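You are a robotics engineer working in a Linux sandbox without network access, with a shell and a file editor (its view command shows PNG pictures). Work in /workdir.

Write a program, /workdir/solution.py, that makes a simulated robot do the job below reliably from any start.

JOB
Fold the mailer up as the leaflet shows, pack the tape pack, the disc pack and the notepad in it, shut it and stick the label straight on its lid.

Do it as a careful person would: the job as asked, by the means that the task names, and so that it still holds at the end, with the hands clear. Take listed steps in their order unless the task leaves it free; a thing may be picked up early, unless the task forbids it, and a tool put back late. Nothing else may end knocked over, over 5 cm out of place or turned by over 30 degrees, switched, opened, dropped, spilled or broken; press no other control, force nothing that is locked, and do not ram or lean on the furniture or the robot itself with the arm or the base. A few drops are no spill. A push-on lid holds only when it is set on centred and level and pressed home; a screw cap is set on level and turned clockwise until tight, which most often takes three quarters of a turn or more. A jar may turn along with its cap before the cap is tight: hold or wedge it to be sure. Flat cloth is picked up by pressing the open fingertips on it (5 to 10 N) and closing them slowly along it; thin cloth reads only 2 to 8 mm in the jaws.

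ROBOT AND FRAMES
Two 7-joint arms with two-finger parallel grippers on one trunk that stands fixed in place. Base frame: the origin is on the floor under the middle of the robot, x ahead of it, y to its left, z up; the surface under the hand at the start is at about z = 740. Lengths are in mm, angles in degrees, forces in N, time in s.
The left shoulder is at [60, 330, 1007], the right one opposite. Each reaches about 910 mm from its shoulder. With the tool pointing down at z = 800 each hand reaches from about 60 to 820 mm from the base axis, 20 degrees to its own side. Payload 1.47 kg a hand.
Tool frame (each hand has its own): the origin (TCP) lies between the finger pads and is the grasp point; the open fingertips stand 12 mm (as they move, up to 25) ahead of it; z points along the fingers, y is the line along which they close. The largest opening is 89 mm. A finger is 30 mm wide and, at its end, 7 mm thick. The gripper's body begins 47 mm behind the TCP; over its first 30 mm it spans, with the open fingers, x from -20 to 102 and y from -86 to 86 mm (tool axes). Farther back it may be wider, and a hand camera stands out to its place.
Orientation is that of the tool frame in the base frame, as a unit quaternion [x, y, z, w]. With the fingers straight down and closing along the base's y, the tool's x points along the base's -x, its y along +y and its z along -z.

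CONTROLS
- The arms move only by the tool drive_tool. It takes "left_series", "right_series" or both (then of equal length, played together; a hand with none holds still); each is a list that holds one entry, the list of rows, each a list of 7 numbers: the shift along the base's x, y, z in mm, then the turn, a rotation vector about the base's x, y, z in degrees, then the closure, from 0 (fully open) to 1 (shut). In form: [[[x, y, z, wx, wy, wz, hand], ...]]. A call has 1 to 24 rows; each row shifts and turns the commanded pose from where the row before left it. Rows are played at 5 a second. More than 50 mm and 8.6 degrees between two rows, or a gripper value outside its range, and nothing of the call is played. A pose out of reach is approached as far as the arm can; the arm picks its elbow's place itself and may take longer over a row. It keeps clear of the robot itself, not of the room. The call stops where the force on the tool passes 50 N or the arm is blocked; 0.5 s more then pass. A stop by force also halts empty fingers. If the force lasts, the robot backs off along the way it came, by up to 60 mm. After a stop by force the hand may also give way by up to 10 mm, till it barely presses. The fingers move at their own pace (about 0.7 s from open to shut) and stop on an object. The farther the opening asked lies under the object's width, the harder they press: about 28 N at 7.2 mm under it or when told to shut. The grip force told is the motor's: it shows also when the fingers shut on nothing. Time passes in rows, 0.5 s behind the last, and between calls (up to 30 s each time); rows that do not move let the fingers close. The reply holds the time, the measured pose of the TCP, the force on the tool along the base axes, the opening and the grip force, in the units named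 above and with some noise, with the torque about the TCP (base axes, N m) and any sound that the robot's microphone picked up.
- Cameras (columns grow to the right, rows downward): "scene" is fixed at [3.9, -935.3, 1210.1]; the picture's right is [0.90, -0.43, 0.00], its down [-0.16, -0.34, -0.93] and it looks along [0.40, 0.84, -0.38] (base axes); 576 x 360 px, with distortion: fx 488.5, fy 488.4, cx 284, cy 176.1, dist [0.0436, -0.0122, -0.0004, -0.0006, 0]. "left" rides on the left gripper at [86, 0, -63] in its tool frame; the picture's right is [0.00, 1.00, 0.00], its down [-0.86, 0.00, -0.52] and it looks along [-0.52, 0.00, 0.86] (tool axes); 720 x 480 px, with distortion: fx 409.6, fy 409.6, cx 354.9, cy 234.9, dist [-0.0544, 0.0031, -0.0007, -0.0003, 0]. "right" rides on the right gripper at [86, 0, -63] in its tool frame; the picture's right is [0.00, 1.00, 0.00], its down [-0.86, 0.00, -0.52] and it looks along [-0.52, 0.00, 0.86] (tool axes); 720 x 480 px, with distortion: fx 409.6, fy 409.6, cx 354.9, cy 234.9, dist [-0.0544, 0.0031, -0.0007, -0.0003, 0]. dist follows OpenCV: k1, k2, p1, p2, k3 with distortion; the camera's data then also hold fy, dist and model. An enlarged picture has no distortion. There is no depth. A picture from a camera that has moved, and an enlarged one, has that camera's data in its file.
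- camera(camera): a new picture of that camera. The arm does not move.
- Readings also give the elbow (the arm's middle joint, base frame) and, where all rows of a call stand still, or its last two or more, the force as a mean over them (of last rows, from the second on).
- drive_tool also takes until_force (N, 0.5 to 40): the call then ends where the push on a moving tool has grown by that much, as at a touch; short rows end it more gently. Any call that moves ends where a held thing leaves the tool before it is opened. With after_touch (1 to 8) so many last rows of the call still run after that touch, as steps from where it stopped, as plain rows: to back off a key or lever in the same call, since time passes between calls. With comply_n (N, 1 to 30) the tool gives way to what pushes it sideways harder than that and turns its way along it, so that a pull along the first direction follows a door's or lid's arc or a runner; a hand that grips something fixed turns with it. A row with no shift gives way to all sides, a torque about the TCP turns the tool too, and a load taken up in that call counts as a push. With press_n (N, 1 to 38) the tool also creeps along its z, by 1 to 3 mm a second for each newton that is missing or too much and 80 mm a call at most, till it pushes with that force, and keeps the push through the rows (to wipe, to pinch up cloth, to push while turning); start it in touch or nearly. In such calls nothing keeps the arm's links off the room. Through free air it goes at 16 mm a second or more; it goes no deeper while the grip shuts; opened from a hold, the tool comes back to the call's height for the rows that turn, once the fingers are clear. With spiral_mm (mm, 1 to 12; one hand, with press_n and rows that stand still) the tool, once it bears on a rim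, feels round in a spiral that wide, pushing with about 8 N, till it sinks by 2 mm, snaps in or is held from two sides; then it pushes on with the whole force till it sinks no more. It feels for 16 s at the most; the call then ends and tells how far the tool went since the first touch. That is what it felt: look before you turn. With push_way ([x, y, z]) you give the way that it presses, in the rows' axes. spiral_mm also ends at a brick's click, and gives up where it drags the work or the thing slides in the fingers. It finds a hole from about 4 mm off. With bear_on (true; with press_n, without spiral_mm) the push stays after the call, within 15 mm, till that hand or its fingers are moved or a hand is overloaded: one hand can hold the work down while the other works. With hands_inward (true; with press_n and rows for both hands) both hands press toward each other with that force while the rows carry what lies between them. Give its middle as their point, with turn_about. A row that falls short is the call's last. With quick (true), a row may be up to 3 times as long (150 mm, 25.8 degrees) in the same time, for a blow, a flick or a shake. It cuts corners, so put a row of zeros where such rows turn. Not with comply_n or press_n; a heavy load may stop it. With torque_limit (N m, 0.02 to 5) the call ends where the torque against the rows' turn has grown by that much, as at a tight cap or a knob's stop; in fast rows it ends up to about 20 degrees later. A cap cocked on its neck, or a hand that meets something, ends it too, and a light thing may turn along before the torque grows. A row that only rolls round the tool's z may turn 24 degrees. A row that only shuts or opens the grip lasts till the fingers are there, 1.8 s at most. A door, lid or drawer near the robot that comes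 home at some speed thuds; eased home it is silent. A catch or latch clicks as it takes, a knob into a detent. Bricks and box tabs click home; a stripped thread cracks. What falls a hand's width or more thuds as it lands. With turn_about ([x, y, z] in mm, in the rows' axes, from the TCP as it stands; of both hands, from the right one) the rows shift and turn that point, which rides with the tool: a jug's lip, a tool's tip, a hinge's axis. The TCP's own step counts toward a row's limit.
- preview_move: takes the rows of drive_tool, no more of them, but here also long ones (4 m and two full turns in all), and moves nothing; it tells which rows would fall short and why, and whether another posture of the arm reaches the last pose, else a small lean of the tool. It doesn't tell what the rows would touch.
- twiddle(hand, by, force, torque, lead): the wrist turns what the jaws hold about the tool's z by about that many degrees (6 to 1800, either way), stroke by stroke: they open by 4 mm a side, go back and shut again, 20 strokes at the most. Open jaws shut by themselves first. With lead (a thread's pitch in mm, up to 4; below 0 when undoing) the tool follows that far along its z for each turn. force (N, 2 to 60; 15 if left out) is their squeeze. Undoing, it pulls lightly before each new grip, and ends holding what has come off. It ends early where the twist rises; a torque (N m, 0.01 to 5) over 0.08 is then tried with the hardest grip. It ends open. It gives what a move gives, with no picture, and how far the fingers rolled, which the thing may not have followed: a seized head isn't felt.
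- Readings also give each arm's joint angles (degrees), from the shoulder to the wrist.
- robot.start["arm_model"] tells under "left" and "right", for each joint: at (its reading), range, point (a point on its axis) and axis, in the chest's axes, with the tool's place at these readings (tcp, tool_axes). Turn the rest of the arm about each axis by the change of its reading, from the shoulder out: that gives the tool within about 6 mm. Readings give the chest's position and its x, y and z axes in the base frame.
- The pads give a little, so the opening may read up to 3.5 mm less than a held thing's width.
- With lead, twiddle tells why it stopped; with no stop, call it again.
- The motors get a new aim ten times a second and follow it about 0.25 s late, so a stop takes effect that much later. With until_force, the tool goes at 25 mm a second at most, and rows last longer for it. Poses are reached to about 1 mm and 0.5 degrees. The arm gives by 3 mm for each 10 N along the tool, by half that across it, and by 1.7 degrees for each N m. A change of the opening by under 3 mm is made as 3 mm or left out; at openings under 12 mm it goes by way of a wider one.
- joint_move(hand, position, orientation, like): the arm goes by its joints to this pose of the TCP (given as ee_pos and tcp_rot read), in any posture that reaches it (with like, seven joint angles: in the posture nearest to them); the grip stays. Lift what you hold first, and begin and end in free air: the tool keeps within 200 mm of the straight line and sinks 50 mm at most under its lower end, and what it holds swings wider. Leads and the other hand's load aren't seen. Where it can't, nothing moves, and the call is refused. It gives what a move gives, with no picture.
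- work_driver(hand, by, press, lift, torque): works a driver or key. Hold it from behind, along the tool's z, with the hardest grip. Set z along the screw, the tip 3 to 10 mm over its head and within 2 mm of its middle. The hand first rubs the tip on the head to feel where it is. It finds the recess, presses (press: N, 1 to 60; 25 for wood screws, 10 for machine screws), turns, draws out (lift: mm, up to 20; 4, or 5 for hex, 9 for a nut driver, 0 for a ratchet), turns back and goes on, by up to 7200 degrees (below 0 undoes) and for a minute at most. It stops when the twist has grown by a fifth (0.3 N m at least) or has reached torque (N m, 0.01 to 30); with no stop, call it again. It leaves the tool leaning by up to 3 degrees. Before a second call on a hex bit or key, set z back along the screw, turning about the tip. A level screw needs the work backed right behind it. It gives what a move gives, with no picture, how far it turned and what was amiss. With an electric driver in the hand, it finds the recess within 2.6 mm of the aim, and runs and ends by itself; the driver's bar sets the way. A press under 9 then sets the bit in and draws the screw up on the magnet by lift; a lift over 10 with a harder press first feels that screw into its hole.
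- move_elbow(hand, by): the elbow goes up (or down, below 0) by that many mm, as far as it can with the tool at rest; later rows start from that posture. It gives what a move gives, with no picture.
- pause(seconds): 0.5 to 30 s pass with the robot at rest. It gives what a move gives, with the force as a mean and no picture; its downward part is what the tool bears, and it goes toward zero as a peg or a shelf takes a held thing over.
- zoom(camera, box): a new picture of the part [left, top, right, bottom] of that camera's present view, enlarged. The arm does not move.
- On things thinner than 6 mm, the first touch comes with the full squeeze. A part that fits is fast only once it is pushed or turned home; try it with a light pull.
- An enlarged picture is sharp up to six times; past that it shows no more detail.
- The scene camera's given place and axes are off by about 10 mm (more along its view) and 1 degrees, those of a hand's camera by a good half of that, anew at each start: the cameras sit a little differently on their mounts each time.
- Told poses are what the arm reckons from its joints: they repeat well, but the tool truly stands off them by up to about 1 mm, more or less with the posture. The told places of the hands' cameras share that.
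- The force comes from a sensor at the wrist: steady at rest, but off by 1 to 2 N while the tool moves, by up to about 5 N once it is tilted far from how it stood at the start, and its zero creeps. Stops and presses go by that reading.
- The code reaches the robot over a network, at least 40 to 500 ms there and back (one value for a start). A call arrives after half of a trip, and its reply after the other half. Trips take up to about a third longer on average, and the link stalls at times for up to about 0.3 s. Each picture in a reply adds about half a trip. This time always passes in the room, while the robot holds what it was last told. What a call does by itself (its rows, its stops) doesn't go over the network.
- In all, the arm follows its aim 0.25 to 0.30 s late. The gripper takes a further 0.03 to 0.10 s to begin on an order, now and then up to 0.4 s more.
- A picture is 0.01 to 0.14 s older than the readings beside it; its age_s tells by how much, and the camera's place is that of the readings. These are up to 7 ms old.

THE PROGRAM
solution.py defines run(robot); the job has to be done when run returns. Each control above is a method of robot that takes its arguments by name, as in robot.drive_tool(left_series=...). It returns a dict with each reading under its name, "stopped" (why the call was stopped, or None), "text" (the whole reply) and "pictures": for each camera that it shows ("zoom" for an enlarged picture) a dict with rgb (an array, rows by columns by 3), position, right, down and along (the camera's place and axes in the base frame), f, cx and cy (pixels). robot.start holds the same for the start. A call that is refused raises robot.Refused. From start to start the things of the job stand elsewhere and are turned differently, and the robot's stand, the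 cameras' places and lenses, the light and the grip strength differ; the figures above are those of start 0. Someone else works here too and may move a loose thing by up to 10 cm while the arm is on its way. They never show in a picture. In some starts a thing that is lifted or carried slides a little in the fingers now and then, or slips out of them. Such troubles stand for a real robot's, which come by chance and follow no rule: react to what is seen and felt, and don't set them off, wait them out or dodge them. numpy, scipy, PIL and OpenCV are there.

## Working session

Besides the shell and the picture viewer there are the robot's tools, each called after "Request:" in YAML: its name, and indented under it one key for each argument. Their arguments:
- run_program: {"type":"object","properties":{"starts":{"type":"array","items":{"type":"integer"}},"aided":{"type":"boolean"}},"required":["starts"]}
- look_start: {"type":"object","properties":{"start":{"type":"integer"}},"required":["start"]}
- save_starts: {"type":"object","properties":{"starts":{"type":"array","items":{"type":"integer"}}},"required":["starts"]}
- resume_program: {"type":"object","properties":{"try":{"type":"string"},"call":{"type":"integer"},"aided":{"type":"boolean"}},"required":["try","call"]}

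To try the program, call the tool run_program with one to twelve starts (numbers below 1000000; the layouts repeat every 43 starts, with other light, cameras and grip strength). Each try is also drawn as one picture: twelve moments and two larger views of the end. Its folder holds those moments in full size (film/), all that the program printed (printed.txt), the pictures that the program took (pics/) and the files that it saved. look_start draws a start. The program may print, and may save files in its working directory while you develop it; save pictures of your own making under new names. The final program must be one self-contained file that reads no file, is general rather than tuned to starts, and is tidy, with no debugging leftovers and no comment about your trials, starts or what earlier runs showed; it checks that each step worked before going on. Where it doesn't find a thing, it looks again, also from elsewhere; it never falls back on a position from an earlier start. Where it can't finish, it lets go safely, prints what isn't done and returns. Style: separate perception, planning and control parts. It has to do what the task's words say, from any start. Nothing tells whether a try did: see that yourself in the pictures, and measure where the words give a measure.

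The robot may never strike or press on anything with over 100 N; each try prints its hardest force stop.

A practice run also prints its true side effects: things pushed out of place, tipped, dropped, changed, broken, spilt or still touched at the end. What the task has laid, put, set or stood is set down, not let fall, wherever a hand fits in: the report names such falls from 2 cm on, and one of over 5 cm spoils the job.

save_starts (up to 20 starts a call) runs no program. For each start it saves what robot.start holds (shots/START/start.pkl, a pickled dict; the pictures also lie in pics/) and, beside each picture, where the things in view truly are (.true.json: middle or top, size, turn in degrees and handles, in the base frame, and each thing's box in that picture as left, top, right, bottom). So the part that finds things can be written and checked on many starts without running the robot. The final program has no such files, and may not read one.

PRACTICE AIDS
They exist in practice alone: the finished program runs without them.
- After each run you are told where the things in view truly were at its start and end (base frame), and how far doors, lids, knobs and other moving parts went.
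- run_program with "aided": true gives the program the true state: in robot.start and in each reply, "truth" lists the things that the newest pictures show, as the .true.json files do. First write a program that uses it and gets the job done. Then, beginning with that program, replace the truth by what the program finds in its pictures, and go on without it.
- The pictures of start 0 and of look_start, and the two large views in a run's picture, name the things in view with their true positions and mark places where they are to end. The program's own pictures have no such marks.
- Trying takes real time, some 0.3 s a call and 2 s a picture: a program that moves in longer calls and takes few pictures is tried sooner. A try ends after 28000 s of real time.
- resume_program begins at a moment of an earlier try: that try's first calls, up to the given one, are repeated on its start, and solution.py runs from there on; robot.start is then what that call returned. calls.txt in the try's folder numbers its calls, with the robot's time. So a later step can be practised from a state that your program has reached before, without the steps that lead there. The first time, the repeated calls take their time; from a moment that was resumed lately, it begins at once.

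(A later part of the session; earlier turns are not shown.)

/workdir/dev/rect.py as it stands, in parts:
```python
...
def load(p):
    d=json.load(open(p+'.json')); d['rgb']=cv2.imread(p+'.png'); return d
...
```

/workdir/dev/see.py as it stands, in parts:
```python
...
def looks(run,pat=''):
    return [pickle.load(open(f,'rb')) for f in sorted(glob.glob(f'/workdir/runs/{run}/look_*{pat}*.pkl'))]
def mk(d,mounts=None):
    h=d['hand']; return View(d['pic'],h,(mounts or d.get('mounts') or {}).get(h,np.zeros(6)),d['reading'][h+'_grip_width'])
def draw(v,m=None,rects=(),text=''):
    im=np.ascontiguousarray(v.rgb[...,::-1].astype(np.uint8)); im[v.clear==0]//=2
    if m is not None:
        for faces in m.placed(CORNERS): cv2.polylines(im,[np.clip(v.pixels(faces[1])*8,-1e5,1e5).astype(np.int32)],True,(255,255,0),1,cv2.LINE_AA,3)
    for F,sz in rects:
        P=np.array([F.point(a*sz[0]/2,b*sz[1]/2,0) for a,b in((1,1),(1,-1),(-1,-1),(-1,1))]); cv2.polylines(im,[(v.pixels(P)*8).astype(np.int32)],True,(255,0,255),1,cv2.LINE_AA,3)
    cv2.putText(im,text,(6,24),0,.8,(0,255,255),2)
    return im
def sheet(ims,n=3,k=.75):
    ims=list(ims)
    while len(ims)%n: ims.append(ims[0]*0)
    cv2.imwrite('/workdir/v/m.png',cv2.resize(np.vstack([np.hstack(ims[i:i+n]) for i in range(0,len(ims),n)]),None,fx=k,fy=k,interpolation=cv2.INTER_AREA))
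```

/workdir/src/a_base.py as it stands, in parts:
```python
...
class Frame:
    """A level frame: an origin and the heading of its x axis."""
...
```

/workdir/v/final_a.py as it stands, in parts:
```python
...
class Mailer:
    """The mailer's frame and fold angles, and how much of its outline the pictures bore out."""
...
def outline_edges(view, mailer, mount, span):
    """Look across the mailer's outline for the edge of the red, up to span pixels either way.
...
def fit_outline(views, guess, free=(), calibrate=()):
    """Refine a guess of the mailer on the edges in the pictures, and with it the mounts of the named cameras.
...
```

```bash
cd /workdir; cat > dev/t1.py <<'E'
exec(open('/workdir/dev/see.py').read())
ims=[]
for run in ('058_start79','058_start58','058_start44'):
    for d in looks(run,'lift_front')[:3]:
        m=d['mailer'][2]; f=m['frame'][2]
        M=Mailer(Frame(f['origin'],f['heading']),m['folds'])
        v=mk(d); r=fit_outline([v],M)[0]
        e=outline_edges(v,M,v.mount,12)
        ims.append(draw(v,M,text='%.2f n%d'%(r.agreement,len(e[0]))))
sheet(ims,3,.6)
E
python3 dev/t1.py; sed -n '/^84 /,/^92 /p;/^140 /,/^155 /p' runs/058_start65/log.txt | cut -c1-260; sed -n '/^29 /,/^50 /p' runs/058_start65/log.txt | cut -c1-260
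```

```text
84 overfold_bac R(-61,-258,229)F(0,0,0)w40.0g0 E(-44,-269,1279)J(-22,-33,21,141,12,71,-8)  M(-4,0,2) -1 t0
   >> 85 left hand out of reach, approached as far as the arm can: row 1
85 overfold_bac^ L(117,118,122)F(0,0,-1)w2.8g21 E(269,356,1218)J(-13,36,24,101,49,68,83)  
86 overfold_bac L(40,118,134)F(0,-1,8)w3.1g21 E(144,328,1293)J(-18,7,32,137,80,49,35) B=93 Lid=7 M(-7,-1,2) 0 t0
   >> 87 left hand out of reach, approached as far as the arm can: row 1
87 overfold_bac^ L(40,118,134)F(0,-1,9)w3.1g21 E(144,328,1292)J(-18,7,32,137,80,49,35)  
88 overfold_bac L(-15,119,111)F(-1,1,6)w2.8g21 E(98,310,1302)J(-16,-2,34,155,113,49,-11) B=125 Lid=1 M(-2,0,1) -1 t0
   >> 89 left hand out of reach, approached as far as the arm can: row 1
89 overfold_bac^ L(-15,119,111)F(-2,1,6)w2.8g21 E(98,310,1302)J(-16,-2,34,155,113,49,-11)  
90 overfold_bac L(-48,119,76)F(2,0,11)w3.7g21 E(154,328,1289)J(-16,9,32,164,136,65,-62) B=140 Lid=11 lBE=-6 lLW=2 M(0,0,1) 0 t0
91 overfold_bac  F=84 B=145 Lid=5 lBE=-21 
92 overfold_bac L(74,119,134)F(0,0,1)w3.1g21 E(195,343,1272)J(-16,18,27,123,63,55,58) B=85 Lid=0 lBE=-8 lLW=0 M(-1,-1,2) -1 t0
140 fold_ear L(18,117,24)F(1,1,0)w0.0g18 E(282,518,1072)J(-51,76,85,143,65,-37,-47) lBE=82 
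141 fold_ear L(36,58,22)F(0,1,0)w0.0g18 E(341,429,1007)J(-29,89,87,135,52,-65,0) B=76 lBE=148 M(-1,-2,2) -0 t0
142 fold_ear  B=74 M(-2,-1,2) -0 t0
143 fold_ear L(18,116,21)F(0,0,-1)w0.0g18 E(284,517,1068)J(-50,77,85,142,65,-37,-47) lBE=85 M(-2,0,2) -0 t0
144 fold_ear L(-11,181,92)F(0,0,-1)w0.0g18 E(206,568,1109)J(-69,71,100,147,95,-35,-69)  
145 fold_ear L(-103,140,100)F(1,0,0)w0.0g18 E(237,439,1220)J(-46,46,105,143,113,-46,-31)  
146 fold_ear L(-14,118,20)F(0,1,0)w0.0g18 E(304,425,1149)J(-33,59,81,124,109,-41,-49) lFE=83 M(-1,-2,2) -0 t0
147 fold_ear L(-23,72,20)F(1,1,-1)w0.0g18 E(318,385,1145)J(-23,60,79,119,109,-42,-44) lFE=143 M(-3,-1,2) -0 t0
148 fold_ear   M(-3,0,2) -0 t0
149 fold_ear L(-14,118,20)F(0,0,-1)w0.0g18 E(302,423,1153)J(-32,58,80,125,108,-40,-48) lFE=85 M(-2,0,2) -0 t0
150 fold_ear L(-21,160,110)F(0,0,-1)w0.0g18 E(270,471,1165)J(-46,59,96,124,121,-52,-59) lFE=81 
CK 4 150 t 342.7 box 442,-56 0
== fold_left_side
   >> 151 left hand out of reach, approached as far as the arm can: row 17 (row 17: joint 2, 6, 7 at its end (1 is at the shoulder); short by 3.0 mm and 3.0 degrees)
151 raise_side L(-29,258,130)F(0,0,0)w0.0g18 E(253,528,897)J(-55,118,123,130,102,-93,-175)  
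FAILED a move was out of reach 
```

View /workdir/v/m.png

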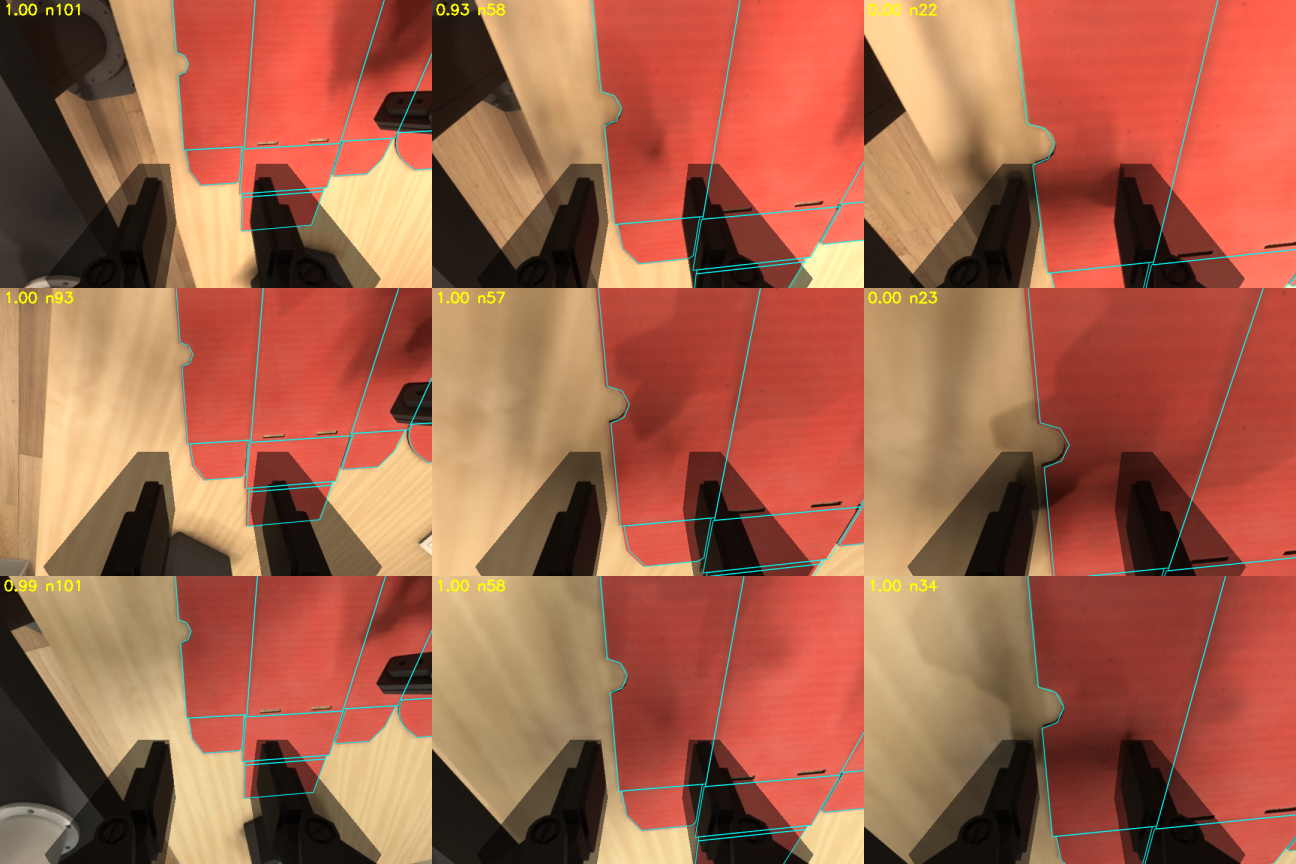

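```bash
cd /workdir; grep -n "E(" runs/058_start65/log.txt | sed -n '10,60p' | cut -c1-230; grep -n '\*' runs/058_start44/log.txt | cut -c1-200
```

```text
10:13 take_stock L(626,-63,291)F(0,0,0)w88.7g0 E(279,314,1207)J(-7,41,53,71,-6,63,-55)  
11:15 take_stock L(626,-62,299)F(0,0,0)w88.7g0 E(279,312,1208)J(-6,41,53,69,-6,64,-55)  
12:16 take_stock* L(626,-63,300)F(0,0,0)w88.7g0 E(279,312,1208)J(-6,41,53,69,-6,65,-55)  
13:17 take_stock L(517,-18,299)F(0,0,0)w88.7g0 E(236,296,1245)J(-4,31,59,76,-26,88,-107)  
14:18 take_stock* L(517,-17,300)F(0,0,0)w88.7g0 E(328,320,1136)J(-8,67,110,72,-72,114,-88)  
15:19 take_stock L(517,-18,295)F(0,0,0)w88.7g0 E(329,321,1135)J(-9,68,109,73,-72,114,-88)  
16:21 take_stock L(517,-18,300)F(0,0,0)w88.7g0 E(327,317,1138)J(-8,67,109,72,-72,114,-89)  
17:22 take_stock* L(516,-18,300)F(0,0,0)w88.7g0 E(327,319,1138)J(-8,67,109,72,-72,114,-88)  
18:23 take_stock L(450,420,300)F(0,0,0)w88.7g0 E(176,600,1057)J(-74,88,135,111,-68,130,-89)  
19:24 take_stock* L(450,420,300)F(0,0,0)w88.7g0 E(166,601,1068)J(-76,85,133,111,-66,127,-90)  
20:25 take_stock R(592,-98,330)F(0,0,1)w88.7g0 E(98,-307,1301)J(10,-2,18,111,-19,44,39)  
21:27 take_stock R(626,-131,301)F(1,0,0)w88.7g0 E(204,-329,1267)J(-6,19,17,86,27,72,-88)  
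22:28 take_stock R(626,-131,290)F(1,0,0)w88.7g0 E(205,-330,1267)J(-6,19,17,87,27,71,-88)  
23:30 take_stock R(626,-132,301)F(0,0,0)w88.7g0 E(204,-330,1267)J(-6,19,17,86,27,73,-88)  
24:31 take_stock R(516,-176,299)F(0,0,0)w88.7g0 E(110,-313,1300)J(-3,0,21,103,0,77,-142)  
25:32 take_stock R(518,-177,295)F(0,0,0)w88.7g0 E(111,-313,1300)J(-3,0,21,103,0,76,-141)  
33:34 lift_front_w R(16,-125,300)F(0,0,0)w88.7g0 E(113,-313,1299)J(-3,1,21,102,0,78,-141)  M(-1,0,1) -0 t0
34:35 lift_front_w R(-118,-28,300)F(0,0,0)w44.3g0 E(111,-293,1298)J(10,2,32,99,-7,77,-15)  
35:36 lift_front_w R(-118,-28,161)F(0,0,0)w44.3g0 E(134,-289,1292)J(11,7,31,117,-11,55,-11)  
36:37 lift_front_w L(-353,349,300)F(0,0,0)w88.7g0 E(166,601,1068)J(-76,85,133,111,-66,127,-90)  
37:38 lift_front_w* L(-353,349,300)F(0,0,0)w88.7g0 E(158,602,1077)J(-78,83,132,111,-65,125,-91)  
38:39 lift_front_w L(-24,-5,300)F(0,0,0)w4.0g0 E(333,338,1126)J(-13,65,84,56,-18,93,57)  
39:40 lift_front_w L(-10,-20,300)F(0,0,0)w0.0g20 E(336,316,1118)J(-8,66,82,51,-16,93,62)  
40:41 lift_front_w* L(-10,-20,301)F(0,0,0)w0.0g20 E(295,250,1171)J(17,46,7,47,44,101,39)  
41:42 lift_front_w L(41,-29,66)F(0,0,0)w0.0g19 E(335,221,1041)J(20,73,8,36,41,89,29)  
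42:43 lift_front_w L(42,-28,67)F(0,0,0)w0.0g20 E(335,221,1042)J(20,73,8,36,41,89,29) R(-118,-28,159)F(0,0,0)w44.3g0 E(135,-288,1292)J(11,7,31,118,-12,55,-11)  
44:45 lift_front_w L(42,-27,58)F(0,0,0)w0.0g20 E(336,220,1027)J(20,76,8,32,40,90,30) R(-120,-28,49)F(0,0,1)w44.3g0 E(190,-273,1269)J(14,19,27,123,-22,40,-1)  
46:47 lift_front_w L(42,-28,17)F(0,0,0)w0.0g20 E(336,218,1001)J(21,81,8,30,40,88,28) R(-118,-28,10)F(0,0,0)w44.3g0 E(212,-266,1255)J(15,24,25,123,-27,36,1)  
48:49 lift_front_w R(-119,-27,2)F(0,0,1)w44.3g0 E(216,-262,1251)J(16,25,24,123,-28,35,3)  
49:50 lift_front_w L(42,-28,14)F(0,0,1)w0.0g19 E(335,218,995)J(21,82,8,28,39,88,29)  M(0,0,1) -0 t0
50:51 lift_front_w L(41,-28,12)F(-3,1,26)w0.0g20 E(337,221,1015)J(20,78,9,36,41,85,25)  M(-1,0,1) -0 t0
51:52 pry_front_wa R(-110,-27,1)F(-13,-2,6)w47.1g8 E(221,-265,1249)J(15,26,24,122,-27,35,0)  M(0,0,1) -0 t0
52:53 pry_front_wa R(-108,-27,8)F(-13,0,0)w47.1g6 E(218,-267,1251)J(14,25,24,122,-26,36,-1) F=5 M(2,0,2) 1 t0
53:54 pry_front_wa R(-104,-27,23)F(-14,-1,1)w47.1g8 E(212,-271,1256)J(13,24,25,122,-24,38,-3) F=17 M(3,1,2) 1 t0
54:55 pry_front_wa R(-94,-27,42)F(-14,-3,5)w47.7g7 E(205,-276,1261)J(12,22,26,120,-22,41,-6) F=34 M(3,1,1) 1 t0
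55:56 pry_front_wa R(-79,-27,59)F(-11,-5,9)w46.8g7 E(201,-280,1265)J(10,21,26,119,-21,43,-8) F=52 
56:57 scoop_front_ R(-100,-29,7)F(0,0,0)w70.1g0 E(219,-265,1250)J(16,26,22,122,-29,34,2) F=22 
57:58 scoop_front_ R(-59,-27,52)F(-3,1,2)w18.3g2 E(208,-281,1261)J(10,22,25,118,-22,42,-9) F=81 
58:59 scoop_front_ R(-61,-27,50)F(1,2,3)w3.1g21 E(217,-287,1256)J(7,24,27,116,-16,44,-15) F=88 
59:60 lift_front_w L(44,-28,21)F(0,0,0)w0.0g19 E(334,216,982)J(21,85,9,22,39,91,31)  M(2,0,1) 1 t0
60:61 lift_front_w R(-61,-27,50)F(0,1,4)w3.1g21 E(217,-288,1256)J(7,24,27,116,-16,44,-15)  
61:62 lift_front_w L(42,159,111)F(0,0,0)w0.0g20 E(298,282,1179)J(11,45,4,74,35,61,9)  M(2,-1,1) 1 t0
62:63 lift_front_w L(42,161,300)F(0,0,0)w0.0g19 E(288,288,1193)J(10,41,4,50,31,84,24)  M(2,-1,1) -0 t0
63:64 lift_front_w L(-352,348,299)F(0,0,0)w0.0g19 E(31,337,1303)J(-2,-16,-9,117,-2,78,3)  
64:65 carry R(-61,-29,49)F(1,0,3)w3.1g21 E(121,-298,1297)J(-1,4,38,142,-5,35,-48)  M(2,-2,2) 0 t0
65:66 take_up_fron L(11,115,325)F(0,0,0)w88.3g0 E(100,301,1301)J(8,-1,27,100,0,81,125)  M(1,-2,2) 0 t0
69:68 break_back_c L(111,40,150)F(0,0,0)w0.0g19 E(247,309,1237)J(-1,30,30,96,24,58,56)  M(0,-1,2) 0 t0
70:69 break_back_c L(112,40,21)F(0,0,0)w0.0g20 E(293,301,1190)J(1,43,27,99,24,44,49)  
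71:70 break_back_c L(112,40,11)F(0,0,0)w0.0g20 E(296,300,1186)J(1,44,27,98,24,43,49)  
72:71 break_back_c L(112,40,10)F(-3,3,16)w0.0g19 E(296,301,1186)J(1,44,27,99,24,42,48)  
73:72 break_back_c R(90,-28,169)F(-2,0,2)w3.1g21 E(225,-304,1253)J(0,25,32,92,-8,76,-57) F=4 B=98 M(71,-1,62) 0 t98
1:1 take_stock* L(455,200,431)F(0,0,0)w88.9g0 E(-67,328,1276)J(5,-35,13,124,-2,61,18)  M(487,-132,1) -12 t0
2:2 take_stock* R(456,-200,431)F(0,1,0)w88.9g0 E(-67,-328,1276)J(5,-35,14,124,-1,60,18)  
3:3 take_stock* L(455,200,431)F(1,0,0)w88.9g0 E(-67,329,1276)J(5,-35,13,124,-2,61,18)  
9:12 take_stock* L(572,-114,300)F(0,0,0)w88.9g0 E(260,306,1227)J(-5,36,56,79,-6,58,-49)  
12:16 take_stock* L(572,-114,300)F(0,0,0)w88.9g0 E(261,305,1225)J(-5,36,56,78,-6,58,-49)  
14:18 take_stock* L(462,-69,301)F(0,1,-1)w88.9g0 E(331,285,1122)J(0,71,115,74,-77,118,-79)  
17:22 take_stock* L(462,-69,300)F(0,0,0)w88.9g0 E(326,289,1133)J(-2,68,111,74,-73,115,-80)  
19:24 take_stock* L(450,420,300)F(0,0,0)w88.9g0 E(179,599,1053)J(-73,88,136,111,-68,131,-89)  
48:49 lift_front_w* L(-155,533,300)F(0,0,0)w88.9g0 E(167,602,1065)J(-76,86,133,111,-66,128,-90)  
51:52 lift_front_w* L(-12,9,300)F(-1,0,0)w0.0g18 E(250,206,1200)J(32,39,3,50,28,100,70)  
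124:118 fold_ears* R(10,-114,325)F(1,0,0)w88.4g0 E(46,-255,1295)J(-47,-19,52,110,15,83,92)  
145:139 fold_right_e* R(10,-114,325)F(1,0,0)w88.9g0 E(50,-199,1274)J(-65,-30,62,109,26,86,82)  
149:141 take_front_w* R(12,-115,324)F(1,0,0)w88.9g0 E(49,-207,1278)J(-63,-28,61,109,24,86,84)  M(0,-1,1) 0 t0
182:172 fold_left_si* R(-73,-81,300)F(1,1,0)w36.3g0 E(-54,-174,1234)J(-46,-49,31,135,42,95,61)  M(-1,1,1) 0 t0
184:174 fold_left_si* R(10,-114,324)F(0,0,0)w88.9g0 E(22,-196,1270)J(-57,-33,51,115,25,87,74)  
207:194 fold_right_s* R(67,-175,300)F(1,1,0)w49.9g0 E(142,-367,1291)J(-24,7,0,105,46,99,57)  
345:327 crease_flap_* R(16,-170,300)F(2,2,0)w0.0g18 E(34,-369,1301)J(19,-16,-33,129,47,73,60)  
388:366 approach* R(-104,-492,249)F(2,2,0)w18.5g0 E(179,-524,1199)J(-55,40,-16,86,48,137,-61)  
442:419 press_on* L(-24,500,301)F(-1,0,0)w88.9g0 E(31,341,1303)J(1,-16,-12,119,-3,77,-11)  
```

```bash
cd /workdir; cat dev/ik.py; python3 dev/rep.py 057 | cut -c1-220
```

```text
import sys,pickle,glob; sys.path.insert(0,'/workdir/dev')
exec(open('/workdir/src/a_base.py').read())
np.set_printoptions(precision=0,suppress=True,linewidth=200)
AM=pickle.load(open('/workdir/shots/5/start.pkl','rb'))['arm_model']
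def rod(a,t):
    K=np.array([[0,-a[2],a[1]],[a[2],0,-a[0]],[-a[1],a[0],0]]); return np.eye(3)+np.sin(t)*K+(1-np.cos(t))*K@K
def fk(h,q):
    m=AM[h]; R=np.eye(3); p=np.zeros(3); ax=[];pt=[]
    for i in range(7):
        a=np.array(m['axis'][i]); a/=np.linalg.norm(a); c=np.array(m['point'][i])
        ax.append(R@a); pt.append(R@c+p)
        r=rod(a,np.radians(q[i]-m['at'][i])); p=p+R@(c-r@c); R=R@r
    return R@np.array(m['tcp'])+p+[0,0,1007],R@np.array(m['tool_axes']).T,np.array(ax),np.array(pt)+[0,0,1007]
def ik(h,pose,q0,n=60,home=None):
    q=np.array(q0,float); lo,hi=np.array(AM[h]['range']).T; tp=pose.tcp; tR=pose.rotation.as_matrix()
    for _ in range(n):
        p,R,ax,pt=fk(h,q); e=np.r_[(tp-p)/300,Rotation.from_matrix(tR@R.T).as_rotvec()]
        if np.abs(e).max()<1e-3: break
        J=np.vstack([np.cross(ax,p-pt).T/300,ax.T])
        w=np.clip(np.minimum(q-lo,hi-q)/30,.05,1)
        d=w*(J.T@np.linalg.solve((J*w)@J.T+1e-3*np.eye(6),e))
        d*=min(1,.3/np.abs(d).max()); q=np.clip(q+np.degrees(d),lo,hi)
    p,R,ax,pt=fk(h,q)
    return q,np.linalg.norm(tp-p)+3*np.degrees(Rotation.from_matrix(tR@R.T).magnitude()),pt[3]
def follow(h,poses,q=None,start=None):
    q=np.array(AM[h]['at']) if q is None else q
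    now=start or Pose(np.array(AM[h]['tcp'])+[0,0,995],180,(0,0),OPEN); out=[]
    for g in poses:
        n=int(max(np.linalg.norm(g.tip-now.tip)/40,(abs(g.heading-now.heading)+np.linalg.norm(g.lean-now.lean))/12))+1
        for k in range(n): q,e,el=ik(h,now.towards(g,(k+1)/n),q,n=25)
        now=g; out.append((q,e,el))
    return out
def boxes(w):
    r=reach(w); h=w/2; L=50+w*.405; B=[]
    for s in (1,-1):
        for x,y,z in (((-15,15),(h,h+6),(r-8,r)),((-15,15),(h,h+12.5),(r-42,r-8)),((-15,15),(h,h+22),(r-55,r-42)),((-15,15),(h,L),(-75,max(r-55,-43)))):
            B.append((x,sorted((s*y[0],s*y[1])),z))
    B+=[((-27,27),(-51,51),(-70,-43)),((-37,37),(-51,51),(-150,-70)),((-58,-35),(-20,20),(-118,-75)),((75,110),(-22,22),(-95,-58)),((30,90),(-15,15),(-125,-85)),((-42,42),(-42,42),(-290,-150))]
    return np.array(B,float)
def cloud(p,step=8):
    P=[]
    for b in boxes(p.opening):
        g=np.stack(np.meshgrid(*[np.linspace(a,c,max(2,int((c-a)/step)+1)) for a,c in b]),-1).reshape(-1,3)
        P.append(g[((g==b[:,0])|(g==b[:,1])).any(1)])
    return p.rotation.apply(np.vstack(P))+p.tcp
def dist(p,P,skip=0):
    L=p.rotation.inv().apply(P-p.tcp); B=boxes(p.opening); B=B[B[:,2,0]<reach(p.opening)-skip]
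    d=np.maximum(B[None,:,:,0]-L[:,None],L[:,None]-B[None,:,:,1])
    o=np.linalg.norm(np.maximum(d,0),axis=-1)+np.minimum(d.max(-1),0)
    i=np.unravel_index(o.argmin(),o.shape); return o.min(),P[i[0]],L[i[0]]
def gap(a,b): return dist(a,cloud(b))[0]
exec(open('/workdir/src/b_card.py').read())
def card(M,folds,only=None,skip=(),step=5):
    pl=placements(folds); out=[]
    for n,(par,c,ax,poly) in PANELS.items():
        if (only and n not in only) or n in skip: continue
        poly=np.array(poly,np.float32); lo,hi=poly.min(0),poly.max(0)
        g=np.stack(np.meshgrid(np.arange(lo[0],hi[0],step*2),np.arange(lo[1],hi[1],step*2)),-1).reshape(-1,2)
        g=[p for p in g if cv2.pointPolygonTest(poly,(float(p[0]),float(p[1])),False)>0]
        for a,b in zip(poly,np.roll(poly,1,0)): g+=list(np.linspace(a,b,int(np.linalg.norm(a-b)/step)+2))
        g=np.c_[g,np.full(len(g),1.5)]; R,t=pl[n]; out.append(g@R.T+t)
    P=np.vstack(out); return about_z(M.heading).apply(P)+M.origin
start44 ag>=0.82 err<=1.9  | [] | ['CK 1 51 t 122.3 box 432,-116 -1']
     >> 68 the left forearm leant on something, up to 27 N | stops so far: 1 | stopped in row 18 (left hand): the arm was blocked (forearm on something outside); the commanded
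     FAILED a move was stopped in row 18 (left hand): the arm was blocked (forearm on something outside); the commanded pose is now the measured one
start45 ag>=0.73 err<=4.4 89/87 81/82 78/75 89/87 74/74 75/73 73/71 89/88 91/92 83/90 79/77 118/91 | abel (array([0.6, 1.2]), '-0.5') | ['CK 12 323 t 794.9 box 463,-75 1']
     82 SEE fold_ears ag 0.73 err [-4.4  0.4] 0.1 moved 3,-1 back 78/75 lid -3/-1
     276 CONF label 0.37 [-3.5  1. ]
start58 ag>=0.63 err<=4.4 88/86 81/82 78/78 89/87 75/75 76/74 72/71 90/89 91/91 90/88 80/78 118/92 | bel (array([-2.1, -0.2]), '0.5') | ['CK 12 360 t 829.5 box 465,-130 1']
     >> 16 the left forearm leant on something, up to 22 N | stops so far: 1 | stopped (left hand): the arm was blocked; the commanded pose is now the measured one
     >> 17 the left forearm leant on something, up to 8 N | stops so far: 1
     >> 19 the left forearm leant on something, up to 8 N | stops so far: 1
     >> 21 the left forearm leant on something, up to 10 N | stops so far: 1
     >> 23 the left forearm leant on something, up to 9 N | stops so far: 1
     >> 25 the left forearm leant on something, up to 12 N | stops so far: 1
     >> 27 the left forearm leant on something, up to 11 N | stops so far: 1
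     >> 29 the left forearm leant on something, up to 8 N | stops so far: 1
     >> 31 the left forearm leant on something, up to 16 N | stops so far: 1
     >> 33 the left forearm leant on something, up to 9 N | stops so far: 1
     >> 34 stops so far: 1
     >> 35 stops so far: 1
start59 ag>=0.63 err<=2.9 88/86 81/82 78/76 90/87 74/74 75/73 72/71 89/89 92/91 82/90 83/84 90/91 | bel (array([-0.9, -1.5]), '0.0') | ['CK 12 336 t 773.0 box 483,-53 0']
     196 SPOT lies_inside disc pack None
     >> 277 stopped in row 3 (right hand): the held thing left the tool; the commanded pose is now the measured one
     288 CONF label 0.44 [-4.5  0.5]
start65 ag>=0.97 err<=1.7  | [] | ['CK 0 22 t 46.8 box 568,-62 -32']
     >> 44 left hand out of reach, approached as far as the arm can: row 1 (row 1: the arm is stretched; short by 24.0 mm and 0.0 degrees)
     FAILED a move was out of reach
start79 ag>=0.59 err<=3.2 85/83 83/83 81/80 82/80 90/87 74/74 75/73 73/72 90/89 | [] | ['CK 5 139 t 312.3 box 510,-19 0']
     78 SEE fold_ears ag 0.59 err [-1.3  0.4] 0.3 moved 1,0 back 81/80 lid -1/-1
     FAILED the right side wall's tabs did not click home
```

```bash
cd /workdir; grep " L(" runs/058_start65/log.txt | awk '$1>=92 && $1<=141' | sed -E 's/F\([^)]*\)w[0-9.]+g[0-9]+//; s/ R\(.*//' | cut -c1-110; echo; grep " L(" runs/058_start44/log.txt | awk '$1>=100 && $1<=200' | sed -E 's/F\([^)]*\)w[0-9.]+g[0-9]+//; s/ R\(.*//' | cut -c1-100
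```

```text
92 overfold_bac L(74,119,134) E(195,343,1272)J(-16,18,27,123,63,55,58) B=85 Lid=0 lBE=-8 lLW=0 M(-1,-1,2) -1 t
93 overfold_bac L(80,117,133) E(208,349,1264)J(-17,21,30,120,60,55,62) B=83 M(-1,-1,1) -1 t0
94 overfold_bac L(85,175,174) E(183,355,1277)J(-22,16,26,119,55,65,64)  
97 stand_up_wal L(86,175,300) E(137,340,1294)J(-23,5,25,111,54,79,77)  
98 stand_up_wal L(9,115,326) E(101,300,1300)J(-9,0,43,99,1,81,124)  
100 take_front_w L(-68,81,300) E(-29,293,1289)J(-5,-26,34,126,34,67,106)  M(0,0,1) -0 t0
101 take_front_w L(-69,80,126) E(40,293,1302)J(-3,-12,43,144,39,35,98)  
102 take_front_w L(-66,66,84) E(92,294,1301)J(-4,-1,46,145,36,24,101)  
103 take_front_w L(-64,50,43) E(149,293,1288)J(1,10,44,145,23,13,109) F=86 M(0,0,2) -0 t0
104 take_front_w L(-63,50,43) E(150,293,1288)J(1,10,44,144,24,14,109)  
105 carry L(-65,49,43) E(177,306,1279)J(-4,15,38,137,20,20,103) F=88 M(-2,-2,2) 0 t0
121 leave_front_ L(-65,50,42) E(175,306,1280)J(-4,15,38,139,21,16,101)  
122 leave_front_ L(-73,81,126) E(81,299,1302)J(-11,-5,41,139,34,35,92)  
123 fold_right_e L(-72,80,301) E(12,284,1297)J(-15,-20,37,121,32,66,98)  
124 fold_right_e L(-67,434,299) E(37,312,1303)J(-23,-15,9,117,2,79,30)  
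135 fold_ears L(10,116,325) E(95,299,1301)J(-14,-2,48,100,1,81,124)  M(0,-1,2) 0 t0
136 fold_ears* L(10,114,324) E(43,153,1246)J(-68,-38,76,97,37,93,97)  M(0,-2,2) 0 t0
138 fold_ears L(8,215,325) E(32,170,1257)J(-63,-36,63,106,32,92,86)  M(-2,-1,2) -0 t0
139 fold_ear L(104,190,61) E(215,431,1240)J(-47,32,57,131,57,25,-34)  M(-2,0,2) -0 t0
140 fold_ear L(18,117,24) E(282,518,1072)J(-51,76,85,143,65,-37,-47) lBE=82 
141 fold_ear L(36,58,22) E(341,429,1007)J(-29,89,87,135,52,-65,0) B=76 lBE=148 M(-1,-2,2) -0 t0

100 overfold_bac^ L(-16,118,110) E(111,303,1299)J(6,1,24,150,125,43,-15)  
101 overfold_bac L(-49,118,76) E(157,297,1286)J(7,11,24,161,150,64,-63) B=140 Lid=11 lBE=-5 lLW=2 M(
103 overfold_bac L(73,118,133) E(198,310,1270)J(2,18,18,121,69,52,59) B=84 Lid=0 lBE=-5 lLW=0 M(-2,-
104 overfold_bac L(80,118,134) E(208,309,1264)J(2,20,17,118,68,54,63)  M(-2,-2,1) -0 t0
105 overfold_bac L(86,175,173) E(183,324,1278)J(-3,15,14,119,63,62,65)  
108 stand_up_wal L(86,176,301) E(136,324,1295)J(-4,5,13,111,58,74,79)  
109 stand_up_wal L(11,114,324) E(131,286,1293)J(15,7,28,92,-3,82,132)  
111 take_front_w L(-65,80,300) E(29,315,1303)J(15,-14,26,119,23,62,120)  M(0,0,1) 0 t0
112 take_front_w L(-64,80,126) E(88,295,1301)J(17,-2,29,138,28,32,113)  
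113 take_front_w L(-64,65,85) E(127,281,1293)J(18,7,30,137,25,24,114)  
114 take_front_w L(-61,51,43) E(163,262,1278)J(22,15,28,136,20,16,118) F=88 B=81 M(1,1,2) 0 t0
115 take_front_w L(-63,51,42) E(160,261,1279)J(23,15,27,137,19,14,120)  
116 carry L(-64,50,42) E(171,261,1275)J(22,16,25,134,18,16,118) B=79 M(-1,-1,2) 0 t0
133 leave_front_ L(-64,50,42) E(169,260,1275)J(23,16,24,135,17,13,118)  M(-2,0,1) 0 t0
134 leave_front_ L(-73,82,125) E(92,295,1301)J(18,-1,26,138,25,28,113)  
135 fold_right_e L(-73,81,301) E(31,317,1303)J(16,-14,23,120,21,58,119)  
136 fold_right_e L(-17,530,300) E(29,343,1303)J(2,-16,-13,117,-3,79,35)  
148 fold_ears L(11,114,325) E(128,281,1293)J(19,7,28,92,-3,83,141)  M(2,-2,2) -1 t0
150 fold_ears L(12,216,324) E(66,309,1304)J(12,-8,21,105,3,82,127)  M(-1,0,2) -1 t0
151 fold_ear L(105,190,62) E(187,289,1273)J(17,17,3,132,96,37,-47)  
152 fold_ear L(17,116,22) E(177,250,1269)J(30,18,11,134,137,20,-65) lBE=84 M(-2,1,2) 0 t0
153 fold_ear L(36,58,22) E(168,185,1243)J(56,27,-7,117,165,5,-45) B=75 lBE=151 M(-1,0,1) -1 t0
155 fold_ear L(18,116,22) E(162,234,1269)J(45,18,-3,135,135,23,-61) lBE=86 M(-1,0,2) -1 t0
156 fold_ear L(-11,182,91) E(85,312,1303)J(41,-4,-3,151,118,20,-45)  
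157 fold_ear L(-104,139,100) E(31,314,1303)J(26,-12,31,156,31,14,78)  
158 fold_ear L(-12,119,20) E(195,288,1269)J(3,20,42,142,29,1,61) lFE=83 M(0,0,2) -1 t0
159 fold_ear L(-23,72,20) E(197,258,1261)J(17,22,33,137,26,3,68) lFE=143 M(-1,0,2) -1 t0
161 fold_ear L(-14,117,20) E(196,288,1269)J(3,20,42,142,30,2,60) lFE=85 M(-1,0,2) 0 t0
162 fold_ear L(-22,160,110) E(56,285,1301)J(-14,-9,55,146,52,26,46) lFE=82 
163 raise_side L(-30,278,135) E(17,312,1301)J(-6,-18,14,156,66,55,-126)  
165 raise_side L(-31,238,13) E(158,313,1288)J(0,10,19,151,91,38,-151) lIW=2 lOW=4 lWT=2 
167 raise_side L(-7,117,126) E(106,299,1299)J(8,1,27,140,80,33,-118) lFE=89 lOW=84 M(-1,1,2) 0 t0
168 roll_side L(-4,80,78) E(185,249,1265)J(24,21,26,116,-17,44,-115) lBE=92 lIW=40 lOW=88 lWT=54 M(-
178 roll_side L(-2,92,20) E(188,236,1259)J(30,23,19,124,-33,31,-100) lIW=64 lWT=98 M(-1,1,1) -1 t0
179 lock_side L(-1,95,21) E(187,238,1260)J(30,22,19,125,-34,30,-100) lIW=79 lWT=87 M(-1,2,1) -1 t0
180 lock_side L(-1,98,22) E(185,239,1261)J(29,22,19,125,-34,30,-100) lIW=101 lOW=90 lWT=72 
181 lock_side L(0,98,13) E(191,236,1257)J(30,23,19,125,-35,30,-100) lIW=104 M(-1,1,2) -1 t0
182 lock_side L(0,98,13) E(192,236,1257)J(29,23,19,124,-34,30,-101) lIW=106 lWT=70 
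183 lock_side L(-2,100,20) E(186,240,1261)J(29,22,20,126,-34,30,-100)  M(0,1,2) -1 t0
184 lock_side L(-3,100,19) E(186,240,1261)J(29,22,20,126,-34,30,-100)  
185 lock_side L(-3,99,20) E(186,239,1261)J(29,22,20,125,-34,31,-100) lIW=110 M(0,0,2) -1 t0
186 lock_side L(-2,97,10) E(194,235,1255)J(29,24,20,124,-34,30,-100) F=88 lIW=87 lWT=92 M(1,0,2) -1 
187 lock_side L(-3,100,10) E(194,237,1256)J(29,24,20,124,-33,31,-102)  M(1,1,2) -1 t0
188 lock_side L(-2,97,19) E(186,238,1260)J(30,22,19,125,-36,30,-99)  
189 lock_side L(-3,100,20) E(187,239,1261)J(29,22,20,125,-34,31,-100)  
190 fold_left_si L(-3,100,20) E(187,239,1261)J(29,22,20,125,-34,31,-100) B=90 M(1,0,2) -1 t0
196 carry L(-3,101,20) E(210,283,1260)J(12,22,16,126,-31,26,-118)  M(1,2,2) 0 t0
```

```bash
cd /workdir; grep -E "^CK|SPOT|CONF|RETRY" runs/058_start44/log.txt | cut -c1-140; grep "^CK" runs/057_start59/log.txt; python3 -c "
import pickle;a=pickle.load(open('shots/5/start.pkl','rb'));print(a['arm_model']['left']);print([k for k in a])"
```

```text
33 SPOT take_stock notepad (array([0.3, 1.5]), '-0.5')
33 SPOT take_stock disc pack (array([1.6, 1.7]), '-2.0')
33 SPOT take_stock tape pack (array([0.6, 0.4]), '-0.5')
33 SPOT take_stock label None
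37 SPOT take_stock label None
41 SPOT take_stock label None
45 SPOT take_stock label (array([ 0.6, -0.6]), '-0.5')
CK 0 45 t 80.9 box 488,-133 -12
CK 1 78 t 153.8 box 433,-117 -1
CK 2 110 t 245.7 box 431,-119 -1
CK 3 140 t 314.3 box 462,-109 -0
CK 4 162 t 367.8 box 423,-142 4
CK 5 192 t 442.3 box 422,-140 4
CK 6 227 t 533.9 box 469,-75 0
229 SPOT pick notepad (array([0.9, 0.8]), '0.0')
232 CONF notepad 0.76 [-1.  0.]
246 SPOT lies_inside notepad (array([-0.7, -0. ]), '0.5')
249 SPOT pick disc pack (array([ 0.9, -0.2]), '-0.5')
252 CONF disc pack 0.80 [-0.5  0. ]
266 SPOT lies_inside disc pack (array([-1.1,  1. ]), '0.0')
268 SPOT pick tape pack (array([ 1.7, -0. ]), '-0.5')
271 CONF tape pack 0.75 [-0.5  0. ]
285 SPOT lies_inside tape pack (array([-1.3, -0.1]), '0.0')
CK 7 285 t 661.0 box 469,-75 0
CK 8 361 t 870.4 box 468,-81 -1
364 SPOT find label (array([-0.9, -1.1]), '-0.5')
CK 9 388 t 937.3 box 468,-81 -1
419 SPOT press_on label (array([-1.2,  0.3]), '0.0')
CK 10 419 t 988.3 box 468,-81 -1
CK 0 23 t 49.3 box 349,-86 24
CK 1 49 t 102.3 box 422,-103 8
CK 2 73 t 177.2 box 422,-107 8
CK 3 99 t 238.5 box 520,-97 -8
CK 4 119 t 286.5 box 494,-141 0
CK 5 140 t 334.7 box 491,-140 0
CK 6 166 t 401.2 box 490,-55 0
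CK 7 230 t 529.9 box 490,-55 0
CK 8 266 t 638.8 box 489,-54 0
CK 9 282 t 678.1 box 483,-53 0
CK 10 294 t 698.0 box 483,-53 0
CK 11 308 t 733.3 box 483,-53 0
CK 12 336 t 773.0 box 483,-53 0
{'at': [37.22, -22.64, -15.51, 122.12, -6.02, 79.89, -156.08], 'range': [[-175.0, 175.0], [-116.0, 118.0], [-175.0, 175.0], [-3.0, 181.0], [-175.0, 175.0], [-95.0, 178.0], [-175.0, 175.0]], 'point': [[60.0, 330.0, 0.0], [60.0, 330.0, 0.0], [-29.8, 398.2, 270.4], [15.9, 381.1, 289.9], [339.8, 246.4, 305.3], [339.8, 246.4, 305.3], [409.2, 215.6, 208.2]], 'axis': [[0.0, 0.0, -1.0], [0.6049, 0.7963, 0.0], [0.3065, -0.2328, -0.923], [0.3863, 0.9166, -0.1029], [-0.8998, 0.399, 0.1766], [0.4055, 0.9141, 0.0003], [0.0009, -0.0008, 1.0]], 'slides': [False, False, False, False, False, False, False], 'tcp': [409.0, 215.7, 58.4], 'tool_axes': [[-1.0, -0.0001, 0.0009], [-0.0001, 1.0, 0.0008], [-0.0009, 0.0008, -1.0]]}
['stopped', 'text', 'time', 'left_ee_pos', 'left_tcp_rot', 'left_wrist_force', 'left_torque', 'left_grip_width', 'left_grasp_force', 'left_joint angles', 'left_elbow', 'right_ee_pos', 'right_tcp_rot', 'right_wrist_force', 'right_torque', 'right_grip_width', 'right_grasp_force', 'right_joint angles', 'right_elbow', 'chest position', 'chest axes', 'pictures', 'arm_model']
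```

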